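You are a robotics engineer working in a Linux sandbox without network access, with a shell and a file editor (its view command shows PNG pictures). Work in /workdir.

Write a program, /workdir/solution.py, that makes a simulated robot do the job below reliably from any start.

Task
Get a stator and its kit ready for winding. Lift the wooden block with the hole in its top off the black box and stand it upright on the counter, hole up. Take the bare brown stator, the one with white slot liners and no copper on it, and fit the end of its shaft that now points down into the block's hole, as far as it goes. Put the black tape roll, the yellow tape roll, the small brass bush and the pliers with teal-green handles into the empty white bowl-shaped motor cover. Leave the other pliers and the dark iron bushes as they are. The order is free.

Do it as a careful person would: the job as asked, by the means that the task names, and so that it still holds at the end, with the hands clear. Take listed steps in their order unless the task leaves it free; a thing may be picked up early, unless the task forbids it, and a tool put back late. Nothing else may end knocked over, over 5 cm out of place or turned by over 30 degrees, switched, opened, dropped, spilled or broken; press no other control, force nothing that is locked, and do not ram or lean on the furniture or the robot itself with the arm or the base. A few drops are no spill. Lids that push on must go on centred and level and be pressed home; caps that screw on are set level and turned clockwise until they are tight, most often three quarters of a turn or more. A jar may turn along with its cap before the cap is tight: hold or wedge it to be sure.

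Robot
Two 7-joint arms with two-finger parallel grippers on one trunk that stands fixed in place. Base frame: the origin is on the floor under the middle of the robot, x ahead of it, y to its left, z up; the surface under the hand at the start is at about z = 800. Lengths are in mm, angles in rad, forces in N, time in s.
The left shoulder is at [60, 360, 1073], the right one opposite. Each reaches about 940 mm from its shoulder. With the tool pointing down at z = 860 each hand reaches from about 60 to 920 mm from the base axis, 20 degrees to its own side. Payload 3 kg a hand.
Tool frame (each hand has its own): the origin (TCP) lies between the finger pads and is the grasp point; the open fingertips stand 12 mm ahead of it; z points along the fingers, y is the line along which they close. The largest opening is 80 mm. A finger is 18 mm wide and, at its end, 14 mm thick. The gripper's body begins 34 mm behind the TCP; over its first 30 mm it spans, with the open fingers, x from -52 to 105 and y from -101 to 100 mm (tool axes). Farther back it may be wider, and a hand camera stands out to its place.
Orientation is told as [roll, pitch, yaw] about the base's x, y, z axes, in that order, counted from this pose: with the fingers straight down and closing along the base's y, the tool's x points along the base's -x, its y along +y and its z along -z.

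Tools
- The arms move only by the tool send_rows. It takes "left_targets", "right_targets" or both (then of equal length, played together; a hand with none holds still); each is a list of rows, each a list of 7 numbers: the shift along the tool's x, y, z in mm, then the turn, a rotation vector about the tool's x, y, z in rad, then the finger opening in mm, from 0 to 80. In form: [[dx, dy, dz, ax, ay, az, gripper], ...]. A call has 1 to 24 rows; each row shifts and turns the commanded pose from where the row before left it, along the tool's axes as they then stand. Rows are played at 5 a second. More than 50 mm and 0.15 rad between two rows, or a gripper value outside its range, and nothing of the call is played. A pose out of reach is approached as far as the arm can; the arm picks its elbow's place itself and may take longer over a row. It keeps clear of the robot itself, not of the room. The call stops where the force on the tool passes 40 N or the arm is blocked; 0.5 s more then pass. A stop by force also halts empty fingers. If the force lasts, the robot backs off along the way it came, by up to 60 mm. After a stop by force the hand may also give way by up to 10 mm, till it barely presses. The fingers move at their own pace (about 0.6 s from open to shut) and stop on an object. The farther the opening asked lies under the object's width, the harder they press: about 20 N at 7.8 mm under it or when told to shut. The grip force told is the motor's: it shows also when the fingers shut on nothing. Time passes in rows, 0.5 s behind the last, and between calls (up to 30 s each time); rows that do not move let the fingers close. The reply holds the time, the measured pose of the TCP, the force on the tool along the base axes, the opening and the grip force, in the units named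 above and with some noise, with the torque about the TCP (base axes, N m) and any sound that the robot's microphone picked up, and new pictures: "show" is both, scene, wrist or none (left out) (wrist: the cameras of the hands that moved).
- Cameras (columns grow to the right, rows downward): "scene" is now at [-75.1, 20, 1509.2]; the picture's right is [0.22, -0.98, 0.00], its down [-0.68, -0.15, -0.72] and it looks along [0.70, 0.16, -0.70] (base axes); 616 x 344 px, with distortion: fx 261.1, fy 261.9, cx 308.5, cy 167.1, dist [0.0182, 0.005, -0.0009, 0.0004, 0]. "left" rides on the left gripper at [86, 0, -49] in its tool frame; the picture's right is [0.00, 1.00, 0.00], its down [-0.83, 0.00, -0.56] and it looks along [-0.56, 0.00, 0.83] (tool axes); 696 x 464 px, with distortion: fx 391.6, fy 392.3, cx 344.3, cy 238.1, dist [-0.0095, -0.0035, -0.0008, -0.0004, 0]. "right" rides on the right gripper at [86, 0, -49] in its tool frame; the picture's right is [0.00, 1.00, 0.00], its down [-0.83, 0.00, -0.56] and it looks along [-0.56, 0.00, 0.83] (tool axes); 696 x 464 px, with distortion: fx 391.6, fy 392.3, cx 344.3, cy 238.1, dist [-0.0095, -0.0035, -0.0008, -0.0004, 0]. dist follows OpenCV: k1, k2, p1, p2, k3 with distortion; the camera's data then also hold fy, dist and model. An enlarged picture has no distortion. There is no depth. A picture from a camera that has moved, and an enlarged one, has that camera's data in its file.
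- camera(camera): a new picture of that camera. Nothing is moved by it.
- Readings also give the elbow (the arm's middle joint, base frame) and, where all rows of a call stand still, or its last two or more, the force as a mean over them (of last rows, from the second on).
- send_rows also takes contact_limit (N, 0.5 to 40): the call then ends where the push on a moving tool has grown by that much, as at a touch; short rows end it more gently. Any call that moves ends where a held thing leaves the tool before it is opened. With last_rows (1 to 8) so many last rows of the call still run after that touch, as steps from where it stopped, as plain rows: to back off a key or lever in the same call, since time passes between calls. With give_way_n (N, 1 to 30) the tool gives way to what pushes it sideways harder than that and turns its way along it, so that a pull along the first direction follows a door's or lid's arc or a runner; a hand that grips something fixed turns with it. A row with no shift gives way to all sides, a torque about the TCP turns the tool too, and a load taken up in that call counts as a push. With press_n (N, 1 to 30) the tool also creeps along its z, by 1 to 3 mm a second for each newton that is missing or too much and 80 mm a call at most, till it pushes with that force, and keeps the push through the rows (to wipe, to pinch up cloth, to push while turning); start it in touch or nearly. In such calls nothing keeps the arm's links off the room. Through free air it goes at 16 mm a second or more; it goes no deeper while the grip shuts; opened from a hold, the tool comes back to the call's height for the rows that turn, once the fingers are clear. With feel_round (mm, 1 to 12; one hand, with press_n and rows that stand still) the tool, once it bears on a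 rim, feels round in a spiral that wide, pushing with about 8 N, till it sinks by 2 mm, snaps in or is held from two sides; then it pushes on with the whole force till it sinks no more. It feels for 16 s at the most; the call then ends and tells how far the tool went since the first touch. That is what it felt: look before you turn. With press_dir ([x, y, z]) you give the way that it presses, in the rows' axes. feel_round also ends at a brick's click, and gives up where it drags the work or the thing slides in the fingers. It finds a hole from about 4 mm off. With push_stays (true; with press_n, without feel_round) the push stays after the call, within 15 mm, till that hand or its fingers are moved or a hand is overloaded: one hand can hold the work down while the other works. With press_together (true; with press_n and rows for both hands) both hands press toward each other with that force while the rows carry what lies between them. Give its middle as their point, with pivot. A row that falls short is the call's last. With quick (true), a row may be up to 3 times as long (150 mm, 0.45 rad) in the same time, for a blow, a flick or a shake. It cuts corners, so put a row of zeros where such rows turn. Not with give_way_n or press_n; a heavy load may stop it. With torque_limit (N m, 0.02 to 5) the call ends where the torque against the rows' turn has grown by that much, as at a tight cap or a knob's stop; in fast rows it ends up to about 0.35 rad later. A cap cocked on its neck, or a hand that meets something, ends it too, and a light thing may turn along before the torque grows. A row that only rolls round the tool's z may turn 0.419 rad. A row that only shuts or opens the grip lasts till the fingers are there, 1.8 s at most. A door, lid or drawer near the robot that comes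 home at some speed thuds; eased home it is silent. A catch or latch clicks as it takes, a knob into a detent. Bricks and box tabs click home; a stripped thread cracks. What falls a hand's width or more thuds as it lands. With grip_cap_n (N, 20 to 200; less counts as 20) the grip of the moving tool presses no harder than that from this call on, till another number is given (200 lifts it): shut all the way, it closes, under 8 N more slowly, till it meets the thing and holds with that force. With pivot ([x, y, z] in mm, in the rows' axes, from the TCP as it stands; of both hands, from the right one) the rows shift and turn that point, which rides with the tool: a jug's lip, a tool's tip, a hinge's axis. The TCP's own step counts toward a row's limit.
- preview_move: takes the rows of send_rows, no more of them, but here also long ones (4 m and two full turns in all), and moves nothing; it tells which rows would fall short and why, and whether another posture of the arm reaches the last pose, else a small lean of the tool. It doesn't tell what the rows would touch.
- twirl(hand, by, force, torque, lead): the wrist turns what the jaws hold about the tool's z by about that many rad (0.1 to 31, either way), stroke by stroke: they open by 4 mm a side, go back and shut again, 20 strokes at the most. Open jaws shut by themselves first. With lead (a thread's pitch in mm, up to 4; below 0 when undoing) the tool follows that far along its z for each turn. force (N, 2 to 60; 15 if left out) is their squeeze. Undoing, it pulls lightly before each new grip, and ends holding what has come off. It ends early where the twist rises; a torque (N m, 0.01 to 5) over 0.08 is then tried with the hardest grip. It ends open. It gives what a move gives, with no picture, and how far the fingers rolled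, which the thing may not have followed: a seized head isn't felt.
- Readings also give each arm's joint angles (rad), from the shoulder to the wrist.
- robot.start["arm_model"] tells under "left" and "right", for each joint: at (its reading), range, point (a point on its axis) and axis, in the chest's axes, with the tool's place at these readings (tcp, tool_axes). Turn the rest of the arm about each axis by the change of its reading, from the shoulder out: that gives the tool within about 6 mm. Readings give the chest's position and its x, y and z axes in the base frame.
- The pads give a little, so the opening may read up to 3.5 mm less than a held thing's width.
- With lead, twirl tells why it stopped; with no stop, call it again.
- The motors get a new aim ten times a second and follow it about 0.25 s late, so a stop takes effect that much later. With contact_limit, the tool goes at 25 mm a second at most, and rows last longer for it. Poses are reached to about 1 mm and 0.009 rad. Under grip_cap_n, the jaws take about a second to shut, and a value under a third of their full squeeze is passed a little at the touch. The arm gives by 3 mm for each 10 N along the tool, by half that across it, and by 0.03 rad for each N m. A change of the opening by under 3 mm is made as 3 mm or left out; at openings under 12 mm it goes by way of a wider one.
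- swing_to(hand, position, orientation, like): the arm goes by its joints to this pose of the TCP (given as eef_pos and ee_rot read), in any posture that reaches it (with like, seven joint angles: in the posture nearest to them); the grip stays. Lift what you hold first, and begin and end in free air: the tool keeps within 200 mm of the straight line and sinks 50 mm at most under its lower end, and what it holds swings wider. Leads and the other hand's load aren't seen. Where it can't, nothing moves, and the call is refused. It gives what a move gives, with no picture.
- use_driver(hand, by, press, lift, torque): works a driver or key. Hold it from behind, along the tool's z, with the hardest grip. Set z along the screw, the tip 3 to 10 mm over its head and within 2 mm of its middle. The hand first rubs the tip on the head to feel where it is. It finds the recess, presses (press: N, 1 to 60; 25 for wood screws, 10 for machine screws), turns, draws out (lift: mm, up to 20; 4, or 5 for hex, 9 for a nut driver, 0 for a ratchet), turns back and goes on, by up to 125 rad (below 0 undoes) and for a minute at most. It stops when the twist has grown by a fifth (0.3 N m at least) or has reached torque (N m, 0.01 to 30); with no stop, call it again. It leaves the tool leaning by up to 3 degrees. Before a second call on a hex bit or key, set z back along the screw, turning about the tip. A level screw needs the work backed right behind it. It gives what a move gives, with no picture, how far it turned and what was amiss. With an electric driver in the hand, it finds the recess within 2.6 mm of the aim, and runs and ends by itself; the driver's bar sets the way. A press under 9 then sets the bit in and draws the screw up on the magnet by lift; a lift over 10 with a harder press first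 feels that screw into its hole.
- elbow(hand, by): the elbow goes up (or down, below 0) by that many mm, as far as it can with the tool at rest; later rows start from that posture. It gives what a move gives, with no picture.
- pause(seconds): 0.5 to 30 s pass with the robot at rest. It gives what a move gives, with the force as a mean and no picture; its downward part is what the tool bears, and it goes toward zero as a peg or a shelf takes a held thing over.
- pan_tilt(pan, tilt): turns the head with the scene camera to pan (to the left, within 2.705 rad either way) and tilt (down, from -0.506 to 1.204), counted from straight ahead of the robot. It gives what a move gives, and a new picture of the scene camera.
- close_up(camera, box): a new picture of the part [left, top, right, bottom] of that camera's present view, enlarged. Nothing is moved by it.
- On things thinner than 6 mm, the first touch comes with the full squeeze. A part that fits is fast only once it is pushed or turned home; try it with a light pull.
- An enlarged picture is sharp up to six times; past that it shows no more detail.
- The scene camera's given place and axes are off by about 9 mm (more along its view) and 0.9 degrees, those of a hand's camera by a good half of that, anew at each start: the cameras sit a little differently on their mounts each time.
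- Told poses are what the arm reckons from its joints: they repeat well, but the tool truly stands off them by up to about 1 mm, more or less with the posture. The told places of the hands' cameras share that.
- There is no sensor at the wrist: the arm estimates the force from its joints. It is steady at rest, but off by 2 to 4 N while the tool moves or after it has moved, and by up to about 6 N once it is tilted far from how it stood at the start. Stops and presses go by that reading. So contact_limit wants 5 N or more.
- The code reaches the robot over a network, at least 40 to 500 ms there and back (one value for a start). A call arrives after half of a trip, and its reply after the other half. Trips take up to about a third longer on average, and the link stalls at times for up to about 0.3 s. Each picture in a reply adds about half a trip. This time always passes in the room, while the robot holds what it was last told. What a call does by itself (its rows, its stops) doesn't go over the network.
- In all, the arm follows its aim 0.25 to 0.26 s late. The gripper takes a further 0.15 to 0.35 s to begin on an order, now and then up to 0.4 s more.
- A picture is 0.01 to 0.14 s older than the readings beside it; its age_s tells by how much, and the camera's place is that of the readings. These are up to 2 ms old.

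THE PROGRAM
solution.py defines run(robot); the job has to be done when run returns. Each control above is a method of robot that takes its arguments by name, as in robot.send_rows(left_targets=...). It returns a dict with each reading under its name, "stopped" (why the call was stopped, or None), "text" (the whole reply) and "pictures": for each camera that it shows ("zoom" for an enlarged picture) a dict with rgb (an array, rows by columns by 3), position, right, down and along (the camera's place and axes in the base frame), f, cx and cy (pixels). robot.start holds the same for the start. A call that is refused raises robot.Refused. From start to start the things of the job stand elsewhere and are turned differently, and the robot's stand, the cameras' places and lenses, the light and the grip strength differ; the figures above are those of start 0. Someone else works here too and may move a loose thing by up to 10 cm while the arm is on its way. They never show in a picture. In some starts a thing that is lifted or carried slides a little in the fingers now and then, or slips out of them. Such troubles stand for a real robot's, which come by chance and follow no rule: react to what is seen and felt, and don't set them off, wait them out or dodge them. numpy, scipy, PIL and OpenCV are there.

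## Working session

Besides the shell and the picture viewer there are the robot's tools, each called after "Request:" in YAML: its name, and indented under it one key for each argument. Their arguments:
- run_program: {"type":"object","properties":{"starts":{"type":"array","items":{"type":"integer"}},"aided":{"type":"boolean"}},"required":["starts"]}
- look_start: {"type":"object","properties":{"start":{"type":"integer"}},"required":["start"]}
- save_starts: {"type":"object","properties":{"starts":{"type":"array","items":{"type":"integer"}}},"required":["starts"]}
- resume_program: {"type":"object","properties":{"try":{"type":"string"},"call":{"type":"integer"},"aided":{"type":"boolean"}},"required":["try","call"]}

Start 0 reads:
time_s: 0.0
left_eef_pos: [589.2, 350.8, 1146.4]
left_ee_rot: [0.0, 0.0, -0.002]
left_contact_force: [0.0, 0.0, 0.0]
left_wrist_torque: [0.0, 0.0, 0.0]
left_finger_gap: 80.0
left_grasp_force: 0.0
left_joint angles: [0.024, -0.099, -0.007, 1.99, -0.002, 1.251, 0.017]
left_elbow: [110.8, 359.0, 1396.0]
right_eef_pos: [506.4, -110.6, 1170.3]
right_ee_rot: [0.0, 0.002, -0.002]
right_contact_force: [0.0, 0.0, 0.0]
right_wrist_torque: [0.0, 0.0, 0.0]
right_finger_gap: 80.0
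right_grasp_force: 0.0
right_joint angles: [0.4, -0.161, 0.103, 1.995, 0.017, 1.307, 0.497]
right_elbow: [84.9, -339.9, 1398.1]
chest position: [0.1, -0.0, 1073.1]
chest axes: [[1.0, -0.0002, 0.0], [0.0002, 1.0, 0.0], [0.0, 0.0, 1.0]]
head pan, tilt: [0.222, 0.773]
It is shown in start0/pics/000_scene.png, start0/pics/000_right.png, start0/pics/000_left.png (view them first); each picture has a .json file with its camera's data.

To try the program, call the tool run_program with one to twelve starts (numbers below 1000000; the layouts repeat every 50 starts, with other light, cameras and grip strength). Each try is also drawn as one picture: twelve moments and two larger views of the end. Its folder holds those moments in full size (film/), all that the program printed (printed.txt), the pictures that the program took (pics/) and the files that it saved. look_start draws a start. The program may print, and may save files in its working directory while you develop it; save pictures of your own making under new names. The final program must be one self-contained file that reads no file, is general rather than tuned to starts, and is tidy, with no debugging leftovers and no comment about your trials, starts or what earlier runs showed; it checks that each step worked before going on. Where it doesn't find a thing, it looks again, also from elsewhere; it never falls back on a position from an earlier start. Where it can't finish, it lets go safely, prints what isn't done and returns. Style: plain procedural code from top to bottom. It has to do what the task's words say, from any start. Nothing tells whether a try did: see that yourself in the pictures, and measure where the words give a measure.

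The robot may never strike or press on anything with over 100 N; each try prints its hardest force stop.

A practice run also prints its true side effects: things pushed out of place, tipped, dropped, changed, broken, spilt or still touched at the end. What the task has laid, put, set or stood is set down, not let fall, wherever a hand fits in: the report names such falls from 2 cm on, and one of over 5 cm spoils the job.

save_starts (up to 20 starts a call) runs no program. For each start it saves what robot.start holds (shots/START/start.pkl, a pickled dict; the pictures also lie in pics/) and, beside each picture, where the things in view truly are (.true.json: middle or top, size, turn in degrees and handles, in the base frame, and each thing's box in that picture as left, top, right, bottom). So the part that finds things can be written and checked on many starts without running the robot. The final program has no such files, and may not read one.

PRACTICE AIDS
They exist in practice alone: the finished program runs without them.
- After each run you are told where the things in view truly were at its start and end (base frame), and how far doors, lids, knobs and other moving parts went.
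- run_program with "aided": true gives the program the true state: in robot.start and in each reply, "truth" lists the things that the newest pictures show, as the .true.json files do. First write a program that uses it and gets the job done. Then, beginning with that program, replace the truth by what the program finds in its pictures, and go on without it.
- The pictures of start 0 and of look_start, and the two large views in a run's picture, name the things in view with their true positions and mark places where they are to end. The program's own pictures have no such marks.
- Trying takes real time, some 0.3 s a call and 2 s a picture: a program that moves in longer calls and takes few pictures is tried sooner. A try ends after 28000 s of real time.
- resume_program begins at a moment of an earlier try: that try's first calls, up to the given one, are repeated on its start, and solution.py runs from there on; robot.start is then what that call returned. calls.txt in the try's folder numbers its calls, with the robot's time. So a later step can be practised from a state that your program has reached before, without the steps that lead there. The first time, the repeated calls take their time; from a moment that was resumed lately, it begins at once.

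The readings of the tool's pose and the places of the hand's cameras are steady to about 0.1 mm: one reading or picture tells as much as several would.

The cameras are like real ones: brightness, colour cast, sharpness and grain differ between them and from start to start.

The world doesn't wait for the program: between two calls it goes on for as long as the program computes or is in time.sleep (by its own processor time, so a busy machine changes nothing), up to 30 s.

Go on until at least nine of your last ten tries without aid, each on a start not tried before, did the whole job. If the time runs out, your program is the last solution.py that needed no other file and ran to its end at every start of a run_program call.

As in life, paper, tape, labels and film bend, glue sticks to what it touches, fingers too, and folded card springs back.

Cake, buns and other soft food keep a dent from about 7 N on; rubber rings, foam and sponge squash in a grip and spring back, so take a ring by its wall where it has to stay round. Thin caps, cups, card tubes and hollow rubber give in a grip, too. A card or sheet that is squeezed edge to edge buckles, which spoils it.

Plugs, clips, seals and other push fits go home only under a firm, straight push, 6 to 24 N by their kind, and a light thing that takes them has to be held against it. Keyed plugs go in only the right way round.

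```bash
cd /workdir; ls -laR . | head -50; cat start0/pics/*.json; nproc; free -g; python3 -c "import cv2, scipy, numpy; print(cv2.__version__, scipy.__version__, numpy.__version__)"; pip list 2>/dev/null
```

```text
.:
total 16
drwxr-xr-x  4 agent agent 4096 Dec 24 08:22 .
drwxr-xr-x 22 root  root  4096 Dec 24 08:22 ..
drwxr-xr-x  2 agent agent 4096 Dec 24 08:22 pics
drwxr-xr-x  3 agent agent 4096 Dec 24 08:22 start0

./pics:
total 8
drwxr-xr-x 2 agent agent 4096 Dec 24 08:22 .
drwxr-xr-x 4 agent agent 4096 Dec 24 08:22 ..

./start0:
total 12
drwxr-xr-x 3 agent agent 4096 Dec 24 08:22 .
drwxr-xr-x 4 agent agent 4096 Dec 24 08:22 ..
drwxr-xr-x 2 agent agent 4096 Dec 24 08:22 pics

./start0/pics:
total 1252
drwxr-xr-x 2 agent agent   4096 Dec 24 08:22 .
drwxr-xr-x 3 agent agent   4096 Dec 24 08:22 ..
-rw-r--r-- 1 agent agent    274 Jan  1  1970 000_left.json
-rw-r--r-- 1 agent agent 444367 Jan  1  1970 000_left.png
-rw-r--r-- 1 agent agent    273 Jan  1  1970 000_right.json
-rw-r--r-- 1 agent agent 454268 Jan  1  1970 000_right.png
-rw-r--r-- 1 agent agent    271 Jan  1  1970 000_scene.json
-rw-r--r-- 1 agent agent 357408 Jan  1  1970 000_scene.png
{"position": [503.2, 351.7, 1194.6], "right": [0.0009, 1.0, 0.0015], "down": [0.8272, -0.0016, 0.5619], "along": [0.5619, 0.0007, -0.8272], "f": 391.6, "cx": 344.3, "cy": 238.1, "fy": 392.3, "dist": [-0.0095, -0.0035, -0.0008, -0.0004, 0], "model": "radial", "age_s": 0.107}{"position": [421.4, -110.0, 1219.6], "right": [0.0019, 1.0, 0.0012], "down": [0.8277, -0.0023, 0.5611], "along": [0.5611, -0.0, -0.8278], "f": 391.6, "cx": 344.3, "cy": 238.1, "fy": 392.3, "dist": [-0.0095, -0.0035, -0.0008, -0.0004, 0], "model": "radial", "age_s": 0.107}{"position": [-75.1, 20.0, 1509.2], "right": [0.219, -0.9757, 0.0], "down": [-0.6809, -0.1528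, -0.7163], "along": [0.6989, 0.1568, -0.6978], "f": 261.1, "cx": 308.5, "cy": 167.1, "fy": 261.9, "dist": [0.0182, 0.005, -0.0009, 0.0004, 0], "model": "radial", "age_s": 0.114}2
               total        used        free      shared  buff/cache   available
Mem:               3           0           3           0           0           3
Swap:              0           0           0
4.12.0 1.16.1 2.3.5
```

View /workdir/start0/pics/000_scene.png

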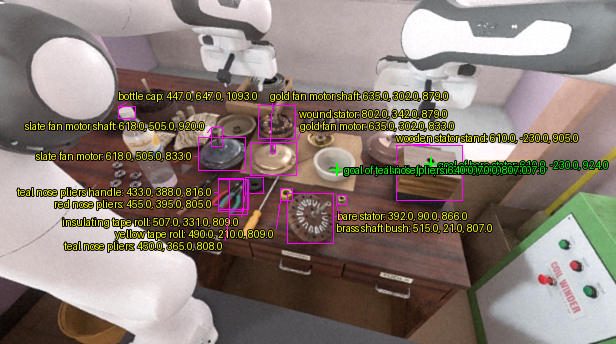

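View /workdir/start0/pics/000_right.png

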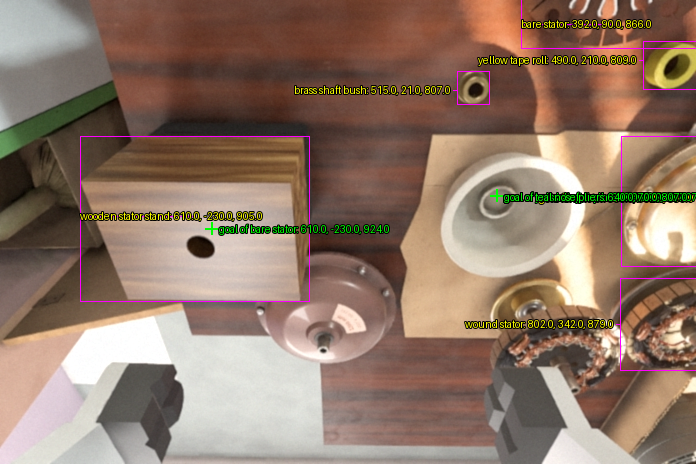

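View /workdir/start0/pics/000_left.png

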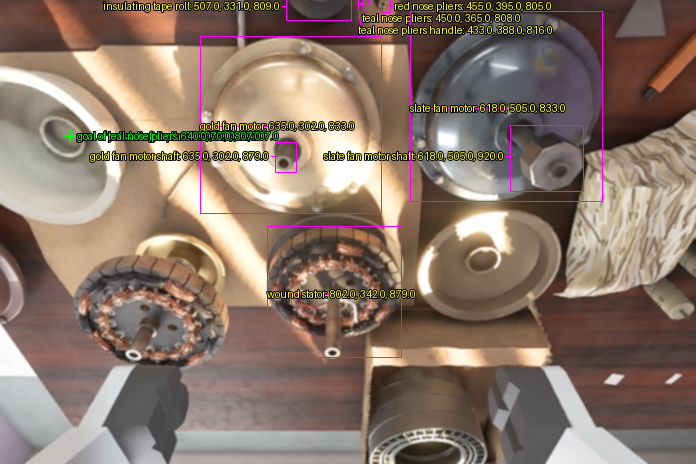

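Request:
save_starts:
  starts: [0,1,2,3,4,5,6,7,8,9,10,11,12,13,14,15,16,17,18,19]

```text
shots/0: start.pkl, pics/000_scene.true.json, pics/000_right.true.json, pics/000_left.true.json
shots/1: start.pkl, pics/000_scene.true.json, pics/000_right.true.json, pics/000_left.true.json
shots/2: start.pkl, pics/000_scene.true.json, pics/000_right.true.json, pics/000_left.true.json
shots/3: start.pkl, pics/000_scene.true.json, pics/000_right.true.json, pics/000_left.true.json
shots/4: start.pkl, pics/000_scene.true.json, pics/000_right.true.json, pics/000_left.true.json
shots/5: start.pkl, pics/000_scene.true.json, pics/000_right.true.json, pics/000_left.true.json
shots/6: start.pkl, pics/000_scene.true.json, pics/000_right.true.json, pics/000_left.true.json
shots/7: start.pkl, pics/000_scene.true.json, pics/000_right.true.json, pics/000_left.true.json
shots/8: start.pkl, pics/000_scene.true.json, pics/000_right.true.json, pics/000_left.true.json
shots/9: start.pkl, pics/000_scene.true.json, pics/000_right.true.json, pics/000_left.true.json
shots/10: start.pkl, pics/000_scene.true.json, pics/000_right.true.json, pics/000_left.true.json
shots/11: start.pkl, pics/000_scene.true.json, pics/000_right.true.json, pics/000_left.true.json
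shots/12: start.pkl, pics/000_scene.true.json, pics/000_right.true.json, pics/000_left.true.json
shots/13: start.pkl, pics/000_scene.true.json, pics/000_right.true.json, pics/000_left.true.json
shots/14: start.pkl, pics/000_scene.true.json, pics/000_right.true.json, pics/000_left.true.json
shots/15: start.pkl, pics/000_scene.true.json, pics/000_right.true.json, pics/000_left.true.json
shots/16: start.pkl, pics/000_scene.true.json, pics/000_right.true.json, pics/000_left.true.json
shots/17: start.pkl, pics/000_scene.true.json, pics/000_right.true.json, pics/000_left.true.json
shots/18: start.pkl, pics/000_scene.true.json, pics/000_right.true.json, pics/000_left.true.json
shots/19: start.pkl, pics/000_scene.true.json, pics/000_right.true.json, pics/000_left.true.json
```

Request:
look_start:
  start: 1

```text
time_s: 0.0
left_eef_pos: [449.9, 270.4, 1231.3]
left_ee_rot: [0.0, 0.0, 0.0]
left_contact_force: [0.0, 0.0, 0.0]
left_wrist_torque: [0.0, 0.0, 0.0]
left_finger_gap: 79.9
left_grasp_force: 0.0
left_joint angles: [0.075, -0.499, 0.115, 2.154, 0.056, 1.485, 0.171]
left_elbow: [-19.9, 355.9, 1390.0]
right_eef_pos: [573.7, -124.4, 1186.1]
right_ee_rot: [0.002, 0.0, 0.0]
right_contact_force: [0.0, 0.0, 0.0]
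right_wrist_torque: [0.0, 0.0, 0.0]
right_finger_gap: 79.9
right_grasp_force: 0.1
right_joint angles: [0.351, 0.007, 0.08, 1.765, 0.0, 1.37, 0.429]
right_elbow: [136.8, -324.9, 1388.0]
chest position: [0.1, 0.1, 1073.0]
chest axes: [[1.0, -0.0002, 0.0], [0.0002, 1.0, 0.0], [0.0, 0.0, 1.0]]
head pan, tilt: [0.183, 0.93]
pictures: runs/002_start1/pics/000_scene.png, runs/002_start1/pics/000_right.png, runs/002_start1/pics/000_left.png
```

```bash
cd /workdir; ls shots/0 shots/0/pics; python3 -c "
import json,pickle
d=json.load(open('shots/0/pics/000_scene.true.json'))
print(json.dumps(d)[:6000])
s=pickle.load(open('shots/0/start.pkl','rb'))
for k,v in s.items():
    if k=='pictures':
        for c,p in v.items(): print(c,{a:(b.shape if hasattr(b,'shape') and a=='rgb' else b) for a,b in p.items()})
    else: print(k,v)
"
```

```text
shots/0:
pics
start.pkl

shots/0/pics:
000_left.json
000_left.png
000_left.true.json
000_right.json
000_right.png
000_right.true.json
000_scene.json
000_scene.png
000_scene.true.json
{"time_s": 0.0, "things": [{"name": "wooden stator stand", "centre": [610.0, -230.0, 905.0], "size": [160.0, 120.0, 100.0], "yaw": -90.0, "tilt": 0, "foot_top_z": [855.0, 955.0], "box": [396, 145, 462, 200]}, {"name": "bare stator", "centre": [392.0, 90.0, 866.0], "size": [152.0, 152.0, 145.0], "yaw": -82.0, "tilt": 31, "foot_top_z": [761.0, 971.0], "box": [287, 193, 333, 243]}, {"name": "stator stand hole", "top": [610.0, -230.0, 924.0], "size": [24.0, 24.0], "yaw": -90.0}, {"name": "insulating tape roll", "centre": [507.0, 331.0, 809.0], "size": [60.0, 57.0, 18.0], "yaw": -90.0, "tilt": 0, "foot_top_z": [800.0, 818.0], "box": [245, 177, 263, 193]}, {"name": "spare cover", "top": [640.0, 70.0, 807.0], "size": [73.0, 73.0], "yaw": -90.0}, {"name": "yellow tape roll",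 "centre": [490.0, 210.0, 809.0], "size": [40.0, 40.0, 18.0], "yaw": -90.0, "tilt": 0, "foot_top_z": [800.0, 818.0], "box": [280, 188, 292, 200]}, {"name": "brass shaft bush", "centre": [515.0, 21.0, 807.0], "size": [32.0, 32.0, 14.0], "yaw": 117.0, "tilt": 0, "foot_top_z": [800.0, 814.0], "box": [336, 195, 346, 204]}, {"name": "teal nose pliers", "centre": [450.0, 365.0, 808.0], "size": [150.0, 34.0, 12.0], "yaw": -5.0, "tilt": 18, "foot_top_z": [792.0, 824.0], "box": [229, 179, 247, 214]}, {"name": "slate fan motor shaft", "centre": [618.0, 505.0, 920.0], "handles": [[618.0, 505.0, 937.0]], "moves": "turns", "axis": [0.0, 0.0, 1.0], "pivot": [618.0, 505.0, 860.0], "now": 0.0, "shut_open": [0.0, 360.0], "box": [211, 127, 222, 146]}, {"name": "gold fan motor shaft", "centre": [635.0, 302.0, 879.0], "handles": [[635.0, 302.0, 885.0]], "moves": "turns", "axis": [0.0, 0.0, 1.0], "pivot": [635.0, 302.0, 858.0], "now": 0.0, "shut_open": [0.0, 360.0], "box": [270, 144, 275, 152]}, {"name": "gold fan motor", "centre": [635.0, 302.0, 833.0], "size": [172.0, 172.0, 61.0], "yaw": -70.0, "tilt": 0, "foot_top_z": [803.0, 864.0], "box": [250, 142, 296, 175]}, {"name": "bottle cap", "centre": [447.0, 647.0, 1093.0], "size": [34.0, 34.0, 16.0], "yaw": -30.0, "tilt": 0, "foot_top_z": [1085.0, 1101.0], "box": [118, 106, 135, 118]}, {"name": "slate fan motor", "centre": [618.0, 505.0, 833.0], "size": [176.0, 176.0, 66.0], "yaw": -40.0, "tilt": 0, "foot_top_z": [800.0, 866.0], "box": [198, 137, 245, 170]}, {"name": "wound stator", "centre": [802.0, 342.0, 879.0], "size": [152.0, 152.0, 145.0], "yaw": -80.0, "tilt": 0, "foot_top_z": [807.0, 952.0], "box": [258, 105, 295, 138]}, {"name": "teal nose pliers handle", "centre": [433.0, 388.0, 816.0], "moves": "turns", "axis": [-0.04, 0.31, -0.95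], "pivot": [481.0, 372.0, 809.0], "now": 1.0, "shut_open": [0.0, 34.0], "box": [218, 179, 248, 209]}, {"name": "red nose pliers", "centre": [455.0, 395.0, 805.0], "size": [152.0, 32.0, 10.0], "yaw": -15.0, "tilt": 0, "foot_top_z": [800.0, 810.0], "box": [218, 178, 243, 211]}]}
stopped None
text time_s: 0.0
left_eef_pos: [589.2, 350.8, 1146.4]
left_ee_rot: [0.0, 0.0, -0.002]
left_contact_force: [0.0, 0.0, 0.0]
left_wrist_torque: [0.0, 0.0, 0.0]
left_finger_gap: 80.0
left_grasp_force: 0.0
left_joint angles: [0.024, -0.099, -0.007, 1.99, -0.002, 1.251, 0.017]
left_elbow: [110.8, 359.0, 1396.0]
right_eef_pos: [506.4, -110.6, 1170.3]
right_ee_rot: [0.0, 0.002, -0.002]
right_contact_force: [0.0, 0.0, 0.0]
right_wrist_torque: [0.0, 0.0, 0.0]
right_finger_gap: 80.0
right_grasp_force: 0.0
right_joint angles: [0.4, -0.161, 0.103, 1.995, 0.017, 1.307, 0.497]
right_elbow: [84.9, -339.9, 1398.1]
chest position: [0.1, -0.0, 1073.1]
chest axes: [[1.0, -0.0002, 0.0], [0.0002, 1.0, 0.0], [0.0, 0.0, 1.0]]
head pan, tilt: [0.222, 0.773]
time_s 0.0
left_eef_pos [589.2, 350.8, 1146.4]
left_ee_rot [0.0, 0.0, -0.002]
left_contact_force [0.0, 0.0, 0.0]
left_wrist_torque [0.0, 0.0, 0.0]
left_finger_gap 80.0
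left_grasp_force 0.0
left_joint angles [0.024, -0.099, -0.007, 1.99, -0.002, 1.251, 0.017]
left_elbow [110.8, 359.0, 1396.0]
right_eef_pos [506.4, -110.6, 1170.3]
right_ee_rot [0.0, 0.002, -0.002]
right_contact_force [0.0, 0.0, 0.0]
right_wrist_torque [0.0, 0.0, 0.0]
right_finger_gap 80.0
right_grasp_force 0.0
right_joint angles [0.4, -0.161, 0.103, 1.995, 0.017, 1.307, 0.497]
right_elbow [84.9, -339.9, 1398.1]
chest position [0.1, -0.0, 1073.1]
chest axes [[1.0, -0.0002, 0.0], [0.0002, 1.0, 0.0], [0.0, 0.0, 1.0]]
head pan, tilt [0.222, 0.773]
scene {'position': array([ -75.1,   20. , 1509.2]), 'right': array([ 0.219 , -0.9757,  0.    ]), 'down': array([-0.6809, -0.1528, -0.7163]), 'along': array([ 0.6989,  0.1568, -0.6978]), 'f': 261.1, 'cx': 308.5, 'cy': 167.1, 'fy': 261.9, 'dist': array([ 0.0182,  0.005 , -0.0009,  0.0004,  0.    ]), 'model': 'radial', 'age_s': 0.114, 'rgb': (344, 616, 3)}
right {'position': array([ 421.4, -110. , 1219.6]), 'right': array([0.0019, 1.    , 0.0012]), 'down': array([ 0.8277, -0.0023,  0.5611]), 'along': array([ 0.5611, -0.    , -0.8278]), 'f': 391.6, 'cx': 344.3, 'cy': 238.1, 'fy': 392.3, 'dist': array([-0.0095, -0.0035, -0.0008, -0.0004,  0.    ]), 'model': 'radial', 'age_s': 0.107, 'rgb': (464, 696, 3)}
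left {'position': array([ 503.2,  351.7, 1194.6]), 'right': array([9.0e-04, 1.0e+00, 1.5e-03]), 'down': array([ 0.8272, -0.0016,  0.5619]), 'along': array([ 5.619e-01,  7.000e-04, -8.272e-01]), 'f': 391.6, 'cx': 344.3, 'cy': 238.1, 'fy': 392.3, 'dist': array([-0.0095, -0.0035, -0.0008, -0.0004,  0.    ]), 'model': 'radial', 'age_s': 0.107, 'rgb': (464, 696, 3)}
arm_model {'left': {'at': [0.02531, -0.09913, -0.00785, 1.98915, -0.00105, 1.25227, 0.01693], 'range': [[-2.86234, 2.86234], [-1.72788, 1.72788], [-2.86234, 2.86234], [0.10472, 3.03687], [-2.86234, 2.86234], [-0.57596, 3.12414], [-3.64774, 2.07694]], 'point': [[60.0, 360.0, 0.0], [60.0, 360.0, 0.0], [28.7, 360.8, 314.4], [110.8, 359.4, 322.6], [501.3, 352.5, 280.5], [501.3, 352.5, 280.5], [589.2, 351.0, 173.4]], 'axis': [[0.0, 0.0, -1.0], [0.0253, 0.9997, 0.0], [0.0989, -0.0025, -0.9951], [0.0175, 0.9998, -0.0008], [-0.9494, 0.0168, 0.3138], [0.0178, 0.9998, 0.0002], [0.0006, -0.0003, 1.0]], 'slides': [False, False, False, False, False, False, False], 'tcp': [589.1, 351.0, 73.4], 'tool_axes': [[-1.0, 0.0009, 0.0006], [0.0009, 1.0, 0.0003], [-0.0006, 0.0003, -1.0]]}, 'right': {'at': [0.39951, -0.1604, 0.10245, 1.99439, 0.01745, 1.3076, 0.49794], 'range': [[-2.86234, 2.86234], [-1.72788, 1.72788], [-2.86234, 2.86234], [0.10472, 3.03687], [-2.86234, 2.86234], [-0.57596, 3.12414], [-3.64774, 2.07694]], 'point': [[60.0, -360.0, 0.0], [60.0, -360.0, 0.0], [13.5, -379.6, 311.9], [84.9, -340.3, 325.0], [429.1, -152.3, 304.5], [429.1, -152.3, 304.5], [506.4, -110.5, 197.4]], 'axis': [[0.0, 0.0, 1.0], [-0.389, 0.9213, 0.0], [-0.1471, -0.0621, 0.9872], [-0.48, 0.8771, -0.0163], [0.8489, 0.4597, -0.261], [-0.476, 0.8794, 0.0006], [-0.0011, 0.0001, -1.0]], 'slides': [False, False, False, False, False, False, False], 'tcp': [506.3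, -110.4, 97.4], 'tool_axes': [[-1.0, 0.0018, 0.0011], [0.0018, 1.0, 0.0], [-0.0011, 0.0001, -1.0]]}}
```

View /workdir/runs/002_start1/pics/000_scene.png

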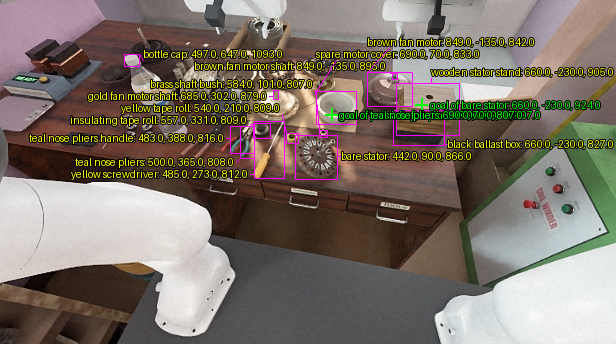

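Request:
save_starts:
  starts: [20,21,22,23,24,25,26,27,28,29,30,31,32,33,34,35,36,37,38,39]

```text
shots/20: start.pkl, pics/000_scene.true.json, pics/000_right.true.json, pics/000_left.true.json
shots/21: start.pkl, pics/000_scene.true.json, pics/000_right.true.json, pics/000_left.true.json
shots/22: start.pkl, pics/000_scene.true.json, pics/000_right.true.json, pics/000_left.true.json
shots/23: start.pkl, pics/000_scene.true.json, pics/000_right.true.json, pics/000_left.true.json
shots/24: start.pkl, pics/000_scene.true.json, pics/000_right.true.json, pics/000_left.true.json
shots/25: start.pkl, pics/000_scene.true.json, pics/000_right.true.json, pics/000_left.true.json
shots/26: start.pkl, pics/000_scene.true.json, pics/000_right.true.json, pics/000_left.true.json
shots/27: start.pkl, pics/000_scene.true.json, pics/000_right.true.json, pics/000_left.true.json
shots/28: start.pkl, pics/000_scene.true.json, pics/000_right.true.json, pics/000_left.true.json
shots/29: start.pkl, pics/000_scene.true.json, pics/000_right.true.json, pics/000_left.true.json
shots/30: start.pkl, pics/000_scene.true.json, pics/000_right.true.json, pics/000_left.true.json
shots/31: start.pkl, pics/000_scene.true.json, pics/000_right.true.json, pics/000_left.true.json
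shots/32: start.pkl, pics/000_scene.true.json, pics/000_right.true.json, pics/000_left.true.json
shots/33: start.pkl, pics/000_scene.true.json, pics/000_right.true.json, pics/000_left.true.json
shots/34: start.pkl, pics/000_scene.true.json, pics/000_right.true.json, pics/000_left.true.json
shots/35: start.pkl, pics/000_scene.true.json, pics/000_right.true.json, pics/000_left.true.json
shots/36: start.pkl, pics/000_scene.true.json, pics/000_right.true.json, pics/000_left.true.json
shots/37: start.pkl, pics/000_scene.true.json, pics/000_right.true.json, pics/000_left.true.json
shots/38: start.pkl, pics/000_scene.true.json, pics/000_right.true.json, pics/000_left.true.json
shots/39: start.pkl, pics/000_scene.true.json, pics/000_right.true.json, pics/000_left.true.json
```

```bash
cd /workdir; cat > tab.py <<'E'
import json,pickle,collections
T=collections.defaultdict(dict)
for s in range(40):
    for c in ['scene','left','right']:
        for t in json.load(open(f'shots/{s}/pics/000_{c}.true.json'))['things']:
            T[t['name']][s]=t
if __name__=='__main__':
    for n in T: 
        t=list(T[n].values())[0]
        print(n,len(T[n]),list(T[n].keys())[0],t.get('centre',t.get('top')),t.get('size'),t.get('foot_top_z'))
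    for s in range(40):
        o=[]
        for n in ['wooden stator stand','bare stator','spare cover','insulating tape roll','yellow tape roll','brass shaft bush','teal nose pliers','red nose pliers']:
            t=T[n].get(s)
            o.append('-' if not t else '%d,%d,%d/%d/%s'%(*t.get('centre',t.get('top')),t['yaw'],t.get('tilt','')))
        print(s,' | '.join(o))
E
python3 tab.py
```

```text
wooden stator stand 40 0 [610.0, -230.0, 905.0] [160.0, 120.0, 100.0] [855.0, 955.0]
bare stator 40 0 [392.0, 90.0, 866.0] [152.0, 152.0, 145.0] [761.0, 971.0]
stator stand hole 40 0 [610.0, -230.0, 924.0] [24.0, 24.0] None
insulating tape roll 40 0 [507.0, 331.0, 809.0] [60.0, 57.0, 18.0] [800.0, 818.0]
spare cover 40 0 [640.0, 70.0, 807.0] [73.0, 73.0] None
yellow tape roll 40 0 [490.0, 210.0, 809.0] [40.0, 40.0, 18.0] [800.0, 818.0]
brass shaft bush 40 0 [515.0, 21.0, 807.0] [32.0, 32.0, 14.0] [800.0, 814.0]
teal nose pliers 40 0 [450.0, 365.0, 808.0] [150.0, 34.0, 12.0] [792.0, 824.0]
slate fan motor shaft 36 0 [618.0, 505.0, 920.0] None None
gold fan motor shaft 40 0 [635.0, 302.0, 879.0] None None
gold fan motor 34 0 [635.0, 302.0, 833.0] [172.0, 172.0, 61.0] [803.0, 864.0]
bottle cap 30 0 [447.0, 647.0, 1093.0] [34.0, 34.0, 16.0] [1085.0, 1101.0]
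slate fan motor 3 0 [618.0, 505.0, 833.0] [176.0, 176.0, 66.0] [800.0, 866.0]
wound stator 13 0 [802.0, 342.0, 879.0] [152.0, 152.0, 145.0] [807.0, 952.0]
teal nose pliers handle 25 0 [433.0, 388.0, 816.0] None None
red nose pliers 15 0 [455.0, 395.0, 805.0] [152.0, 32.0, 10.0] [800.0, 810.0]
black ballast box 32 1 [660.0, -230.0, 827.0] [160.0, 115.0, 55.0] [800.0, 855.0]
brown fan motor shaft 28 1 [849.0, -135.0, 895.0] None None
yellow screwdriver 17 1 [485.0, 273.0, 812.0] [25.0, 25.0, 265.0] [795.0, 828.0]
spare motor cover 11 1 [690.0, 70.0, 833.0] [150.0, 143.0, 60.0] [803.0, 863.0]
brown fan motor 16 1 [849.0, -135.0, 842.0] [190.0, 190.0, 84.0] [800.0, 884.0]
red nose pliers handle 6 8 [646.0, 419.0, 805.0] None None
pink combination pliers 1 8 [628.0, 506.0, 807.0] [194.0, 44.0, 14.0] [800.0, 814.0]
threading wire 4 11 [643.0, 179.0, 805.0] [83.0, 97.0, 6.0] [802.0, 808.0]
water bottle 1 14 [447.0, 697.0, 949.0] [82.0, 82.0, 298.0] [800.0, 1098.0]
0 610,-230,905/-90/0 | 392,90,866/-82/31 | 640,70,807/-90/ | 507,331,809/-90/0 | 490,210,809/-90/0 | 515,21,807/117/0 | 450,365,808/-5/18 | 455,395,805/-15/0
1 660,-230,905/-90/0 | 442,90,866/-82/31 | 690,70,807/-90/ | 557,331,809/-90/0 | 540,210,809/-90/0 | 584,101,807/174/0 | 500,365,808/-5/18 | -
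2 610,-230,905/-90/0 | 392,90,866/-82/31 | 640,70,807/-90/ | 507,331,809/-90/0 | 527,8,809/32/0 | 524,157,807/163/0 | 450,365,808/-5/18 | -
3 560,-230,905/-90/0 | 342,90,866/-82/31 | 590,70,807/-90/ | 457,331,809/-90/0 | 474,102,809/79/0 | 502,-95,807/39/0 | 400,365,808/-5/18 | -
4 610,-230,905/-90/0 | 392,90,866/-82/31 | 640,70,807/-90/ | 507,331,809/-90/0 | 490,210,809/-90/0 | 566,-109,807/19/0 | 450,365,808/-5/18 | -
5 610,-230,905/-90/0 | 392,90,866/-82/31 | 640,70,807/-90/ | 507,331,809/-90/0 | 518,129,809/-14/0 | 523,3,807/-151/0 | 450,365,808/-5/18 | -
6 610,-230,905/-90/0 | 392,90,866/-82/31 | 640,70,807/-90/ | 507,331,809/-90/0 | 531,148,809/75/0 | 559,-55,807/-91/0 | 450,365,808/-5/18 | 455,395,805/-15/0
7 610,-230,905/-90/0 | 392,90,866/-82/31 | 640,70,807/-90/ | 507,331,809/-90/0 | 490,210,809/-90/0 | 530,83,807/33/0 | 450,365,808/-5/18 | -
8 810,-230,905/-90/0 | 592,90,866/-82/31 | 840,70,807/-90/ | 707,331,809/-90/0 | 690,210,809/-90/0 | 636,-68,807/81/0 | 650,365,808/-5/18 | 655,395,805/-15/0
9 660,-230,905/-90/0 | 442,90,866/-82/31 | 690,70,807/-90/ | 557,331,809/-90/0 | 540,210,809/-90/0 | 583,155,807/-147/0 | 500,365,808/-5/18 | 505,395,805/-15/0
10 660,-230,905/-90/0 | 442,90,866/-82/31 | 690,70,807/-90/ | 557,331,809/-90/0 | 540,210,809/-90/0 | 589,-85,807/41/0 | 500,365,808/-5/18 | -
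11 560,-230,905/-90/0 | 342,90,866/-82/31 | 590,70,807/-90/ | 457,331,809/-90/0 | 476,79,809/153/0 | 485,-82,807/-117/0 | 400,365,808/-5/18 | -
12 610,-180,905/-90/0 | 392,140,866/-82/31 | 640,120,807/-90/ | 507,381,809/-90/0 | 490,260,809/-90/0 | 515,195,807/88/0 | 450,415,808/-5/18 | 455,445,805/-15/0
13 610,-230,905/-90/0 | 392,90,866/-82/31 | 640,70,807/-90/ | 507,331,809/-90/0 | 490,210,809/-90/0 | 445,-98,807/-41/0 | 450,365,808/-5/18 | -
14 610,-180,905/-90/0 | 392,140,866/-82/31 | 640,120,807/-90/ | 507,381,809/-90/0 | 490,260,809/-90/0 | 515,193,807/14/0 | 450,415,808/-5/18 | -
15 610,-230,905/-90/0 | 392,90,866/-82/31 | 640,70,807/-90/ | 507,331,809/-90/0 | 490,210,809/-90/0 | 559,-52,807/-6/0 | 450,365,808/-5/18 | -
16 660,-180,905/-90/0 | 442,140,866/-82/31 | 690,120,807/-90/ | 557,381,809/-90/0 | 579,183,809/93/0 | 559,49,807/101/0 | 500,415,808/-5/18 | 505,445,805/-15/0
17 660,-230,905/-90/0 | 442,90,866/-82/31 | 690,70,807/-90/ | 557,331,809/-90/0 | 540,210,809/-90/0 | 571,-97,807/-15/0 | 500,365,808/-5/18 | -
18 560,-230,905/-90/0 | 342,90,866/-82/31 | 590,70,807/-90/ | 457,331,809/-90/0 | 440,210,809/-90/0 | 461,98,807/130/0 | 400,365,808/-5/18 | -
19 660,-230,905/-90/0 | 442,91,866/-82/31 | 690,70,807/-90/ | 557,331,809/-90/0 | 540,210,809/-90/0 | 605,-47,807/-153/0 | 500,365,808/-5/18 | 505,395,805/-15/0
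20 610,-180,905/-90/0 | 392,140,866/-82/31 | 622,134,807/-4/ | 507,381,809/-90/0 | 490,260,809/-90/0 | 552,-19,807/20/0 | 450,415,808/-5/18 | -
21 610,-230,905/-90/0 | 392,91,866/-82/31 | 640,70,807/-90/ | 507,331,809/-90/0 | 335,376,809/-88/0 | 535,-85,807/124/0 | 450,365,808/-5/18 | -
22 660,-230,905/-90/0 | 442,90,866/-82/31 | 690,70,807/-90/ | 557,331,809/-90/0 | 540,210,809/-90/0 | 506,-101,807/-51/0 | 500,365,808/-5/18 | -
23 560,-230,905/-90/0 | 342,90,866/-82/31 | 590,70,807/-90/ | 457,331,809/-90/0 | 465,43,809/-163/0 | 460,120,807/-90/0 | 400,365,808/-5/18 | 405,395,805/-15/0
24 610,-230,905/-90/0 | 392,90,866/-82/31 | 640,70,807/-90/ | 507,331,809/-90/0 | 490,210,809/-90/0 | 531,34,807/-119/0 | 450,365,808/-5/18 | -
25 610,-230,905/-90/0 | 392,90,866/-82/31 | 640,70,807/-90/ | 507,331,809/-90/0 | 511,8,809/-90/0 | 551,-51,807/-41/0 | 450,365,808/-5/18 | -
26 660,-230,905/-90/0 | 442,90,866/-82/31 | 690,70,807/-90/ | 557,331,809/-90/0 | 572,25,809/110/0 | 585,156,807/179/0 | 500,365,808/-5/18 | 505,395,805/-15/0
27 610,-230,905/-90/0 | 392,90,866/-82/31 | 640,70,807/-90/ | 507,331,809/-90/0 | 490,210,809/-90/0 | 516,70,807/-45/0 | 450,365,808/-5/18 | 455,395,805/-15/0
28 560,-180,905/-90/0 | 342,141,866/-82/31 | 577,134,807/-87/ | 457,381,809/-90/0 | 440,260,809/-90/0 | 463,-50,807/-32/0 | 400,415,808/-5/18 | 405,445,805/-15/0
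29 660,-230,905/-90/0 | 442,90,866/-82/31 | 690,70,807/-90/ | 557,331,809/-90/0 | 540,210,809/-90/0 | 566,-84,807/-125/0 | 500,365,808/-5/18 | 505,395,805/-15/0
30 660,-230,905/-90/0 | 442,90,866/-82/31 | 690,70,807/-90/ | 557,331,809/-90/0 | 540,210,809/-90/0 | 517,-97,807/73/0 | 500,365,808/-5/18 | -
31 610,-180,905/-90/0 | 392,140,866/-82/31 | 640,120,807/-90/ | 507,381,809/-90/0 | 490,260,809/-90/0 | 492,-51,807/41/0 | 450,415,808/-5/18 | -
32 660,-230,905/-90/0 | 442,91,866/-82/31 | 690,70,807/-90/ | 557,331,809/-90/0 | 569,4,809/-73/0 | 509,-90,807/42/0 | 500,365,808/-5/18 | 505,395,805/-15/0
33 610,-230,905/-90/0 | 392,91,866/-82/31 | 640,70,807/-90/ | 507,331,809/-90/0 | 490,210,809/-90/0 | 534,102,807/145/0 | 450,365,808/-5/18 | 455,395,805/-15/0
34 610,-230,905/-90/0 | 392,91,866/-82/31 | 640,70,807/-90/ | 507,331,809/-90/0 | 532,128,809/105/0 | 531,46,807/43/0 | 450,365,808/-5/18 | -
35 660,-230,905/-90/0 | 442,90,866/-82/31 | 690,70,807/-90/ | 557,331,809/-90/0 | 540,210,809/-90/0 | 597,-100,807/24/0 | 500,365,808/-5/18 | -
36 660,-180,905/-90/0 | 442,140,866/-82/31 | 690,120,807/-90/ | 557,381,809/-90/0 | 540,260,809/-90/0 | 571,141,807/-127/0 | 500,415,808/-5/18 | 505,445,805/-15/0
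37 560,-230,905/-90/0 | 342,90,866/-82/31 | 590,70,807/-90/ | 457,331,809/-90/0 | 440,210,809/-90/0 | 603,-52,807/69/0 | 400,365,808/-5/18 | -
38 560,-230,905/-90/0 | 342,90,866/-82/31 | 590,70,807/-90/ | 457,331,809/-90/0 | 440,210,809/-90/0 | 490,-63,807/45/0 | 400,365,808/-5/18 | -
39 610,-230,905/-90/0 | 392,91,866/-82/31 | 640,70,807/-90/ | 507,331,809/-90/0 | 490,210,809/-90/0 | 446,-119,807/86/0 | 450,365,808/-5/18 | -
```

```bash
cd /workdir; mkdir -p v; python3 -c "
import cv2,numpy as np
ims=[cv2.resize(cv2.imread(f'shots/{s}/pics/000_scene.png'),None,fx=1.5,fy=1.5,interpolation=cv2.INTER_CUBIC) for s in range(6)]
cv2.imwrite('v/a.png',np.vstack([np.hstack(ims[i:i+2]) for i in (0,2,4)]))
"
```

```text
(no output)
```

View /workdir/v/a.png

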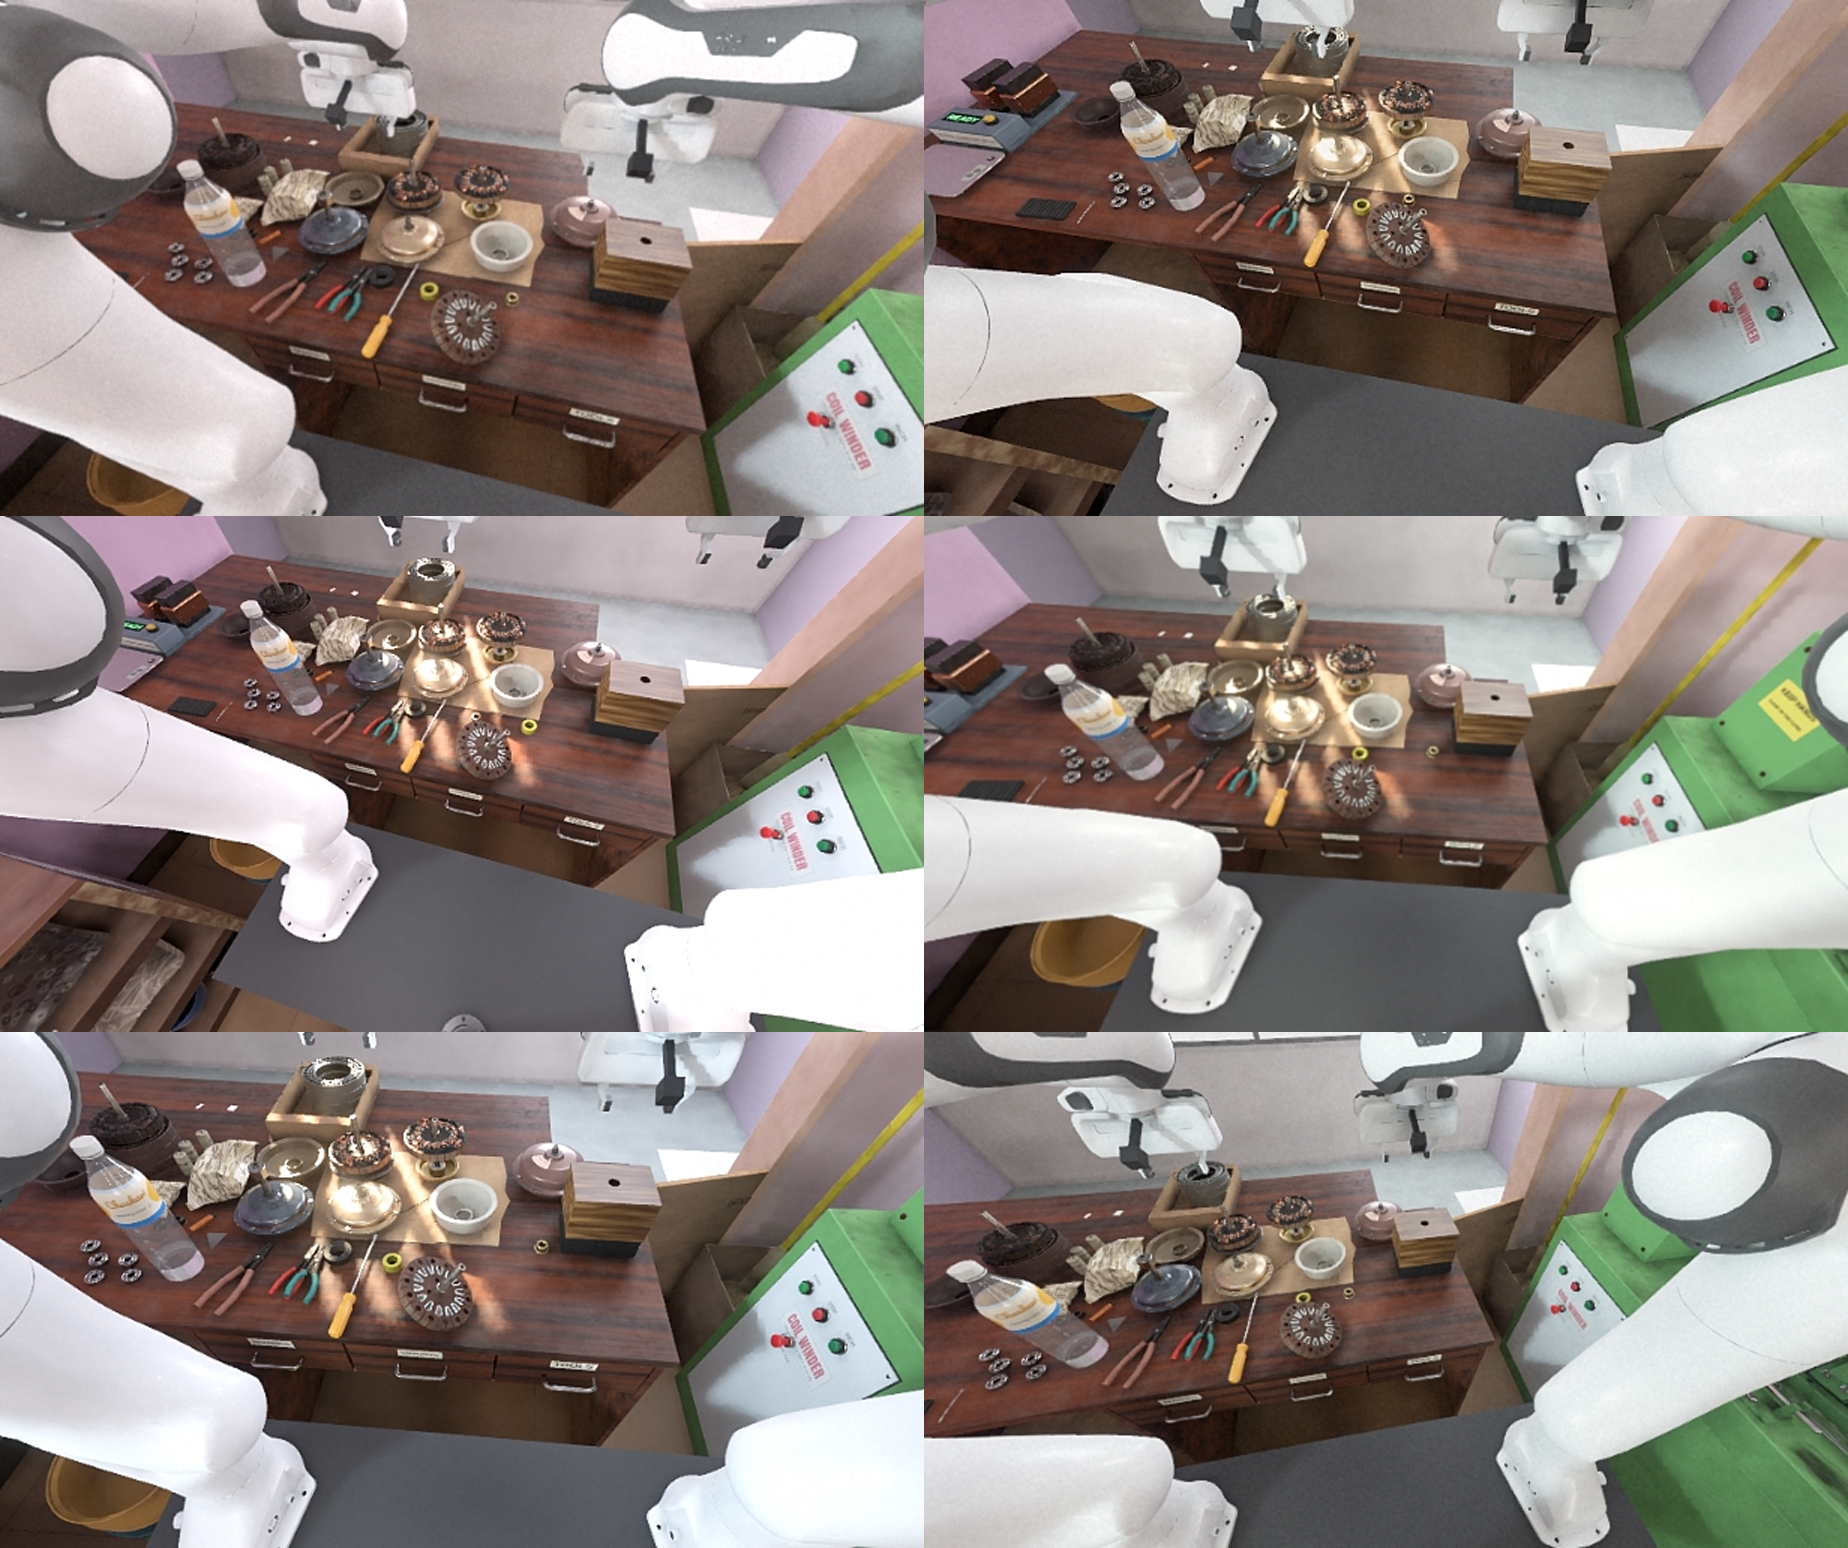

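```bash
cd /workdir; cat > base.py <<'E'
import numpy as np, cv2, pickle
from scipy.spatial.transform import Rotation as Rot
DOWN = np.diag([-1.0, 1.0, -1.0])
S = {}
def note(r):
    S.update({k: v for k, v in r.items() if k != 'pictures'})
    return r
def pose(h):
    return np.array(S[h + '_eef_pos'], float), Rot.from_euler('xyz', S[h + '_ee_rot']).as_matrix() @ DOWN
def ori(yaw=0, pitch=0, roll=0):
    return Rot.from_euler('xyz', [roll, pitch, yaw]).as_matrix() @ DOWN
def rows_to(p0, R0, p1, R1, g, step=45, turn=0.14, n=None):
    rv = Rot.from_matrix(R0.T @ R1).as_rotvec()
    if n is None:
        n = max(1, int(np.ceil(np.linalg.norm(p1 - p0) / step)), int(np.ceil(np.linalg.norm(rv) / turn)))
    out = []
    for i in range(n):
        R = R0 @ Rot.from_rotvec(rv * i / n).as_matrix()
        out.append([*map(float, R.T @ (p1 - p0) / n), *map(float, rv / n), float(g)])
    return out
G = {'left': 80, 'right': 80}
def move(robot, h, p, R=None, g=None, step=45, turn=0.14, **kw):
    p0, R0 = pose(h)
    if R is None: R = R0
    if g is not None: G[h] = g
    rows = rows_to(p0, R0, np.array(p, float), R, G[h], step, turn)
    for i in range(0, len(rows), 24):
        r = note(robot.send_rows(**{h + '_targets': rows[i:i + 24]}, **kw))
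        if r['stopped']: print('STOP', r['stopped']); break
    return r
def move2(robot, pl, Rl, pr, Rr, step=45, turn=0.14, **kw):
    a = pose('left'); b = pose('right')
    pl = np.array(pl, float); pr = np.array(pr, float)
    n = max(len(rows_to(*a, pl, Rl, 0, step, turn)), len(rows_to(*b, pr, Rr, 0, step, turn)))
    L = rows_to(*a, pl, Rl, G['left'], n=n); Rr_ = rows_to(*b, pr, Rr, G['right'], n=n)
    for i in range(0, n, 24):
        r = note(robot.send_rows(left_targets=L[i:i + 24], right_targets=Rr_[i:i + 24], **kw))
        if r['stopped']: print('STOP', r['stopped']); break
    return r
def grip(robot, h, g, **kw):
    G[h] = g
    return note(robot.send_rows(**{h + '_targets': [[0, 0, 0, 0, 0, 0, g]] * 3}, **kw))
def show(tag, h):
    print(tag, h, 't', S['time_s'], S[h + '_eef_pos'], S[h + '_ee_rot'], 'F', S[h + '_contact_force'], 'T', S[h + '_wrist_torque'], 'gap', S[h + '_finger_gap'], S[h + '_grasp_force'])
def snap(robot, cam, name, box=None):
    r = note(robot.camera(camera=cam) if box is None else robot.close_up(camera=cam, box=box))
    p = r['pictures'][cam if box is None else 'zoom']
    pickle.dump({'pic': p, 'S': {k: v for k, v in S.items()}}, open(name + '.pkl', 'wb'))
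    cv2.imwrite(name + '.png', p['rgb'][..., ::-1])
    return p
CAM = np.array([86, 0, -49.0]); ALONG = np.array([-0.56, 0, 0.828])
def view(robot, h, target, dist, yaw=0, pitch=0):
    R = ori(yaw, pitch)
    c = np.array(target, float) - dist * (R @ ALONG)
    return move(robot, h, c - R @ CAM, R)
def thing(name, r=None):
    tr = (r or S).get('truth')
    if isinstance(tr, dict): tr = tr.get('things', tr)
    for t in tr:
        if t['name'] == name: return t
E
cat base.py > solution.py; cat >> solution.py <<'E'
def run(robot):
    note(robot.start)
    print(str(robot.start['truth'])[:300])
    T = {n: np.array(thing(n).get('centre', thing(n).get('top'))) for n in ['wooden stator stand', 'bare stator', 'spare cover', 'teal nose pliers', 'insulating tape roll']}
    move(robot, 'right', [450, -300, 1200])
    view(robot, 'left', T['teal nose pliers'] + [10, 0, 0], 230, 0, 0.59); show('', 'left'); snap(robot, 'left', 'pl_top')
    view(robot, 'left', T['teal nose pliers'] + [10, 0, 0], 220, 0, -0.2); show('', 'left'); snap(robot, 'left', 'pl_front')
    view(robot, 'left', T['teal nose pliers'] + [10, 0, 0], 280, 1.3, -0.1); show('', 'left'); snap(robot, 'left', 'pl_side')
    view(robot, 'left', T['teal nose pliers'] + [10, 0, 0], 450, 0, 0.59); show('', 'left'); snap(robot, 'left', 'pl_hi')
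    move(robot, 'left', [450, 400, 1250], ori())
    view(robot, 'right', T['bare stator'], 450, 0, 0.59); show('', 'right'); snap(robot, 'right', 'st_hi')
    view(robot, 'right', T['bare stator'], 250, 0, 0.59); show('', 'right'); snap(robot, 'right', 'st_top')
    view(robot, 'right', T['bare stator'], 280, 1.2, -0.2); show('', 'right'); snap(robot, 'right', 'st_side')
    view(robot, 'right', T['bare stator'], 300, 1.2, -0.6); show('', 'right'); snap(robot, 'right', 'st_side2')
    move(robot, 'right', [500, 0, 1150], ori())
    view(robot, 'right', T['spare cover'], 290, 0, 0.59); show('', 'right'); snap(robot, 'right', 'co_top')
    view(robot, 'right', T['spare cover'], 280, 0, 0); show('', 'right'); snap(robot, 'right', 'co_front')
    move(robot, 'right', [500, 0, 1150], ori())
    view(robot, 'right', T['wooden stator stand'] + [-100, 0, 0], 400, 0, 0.59); show('', 'right'); snap(robot, 'right', 'bl_top')
    view(robot, 'right', T['wooden stator stand'], 300, 0, -0.2); show('', 'right'); snap(robot, 'right', 'bl_front')
    print(S['text'])
E
```

```text
(no output)
```

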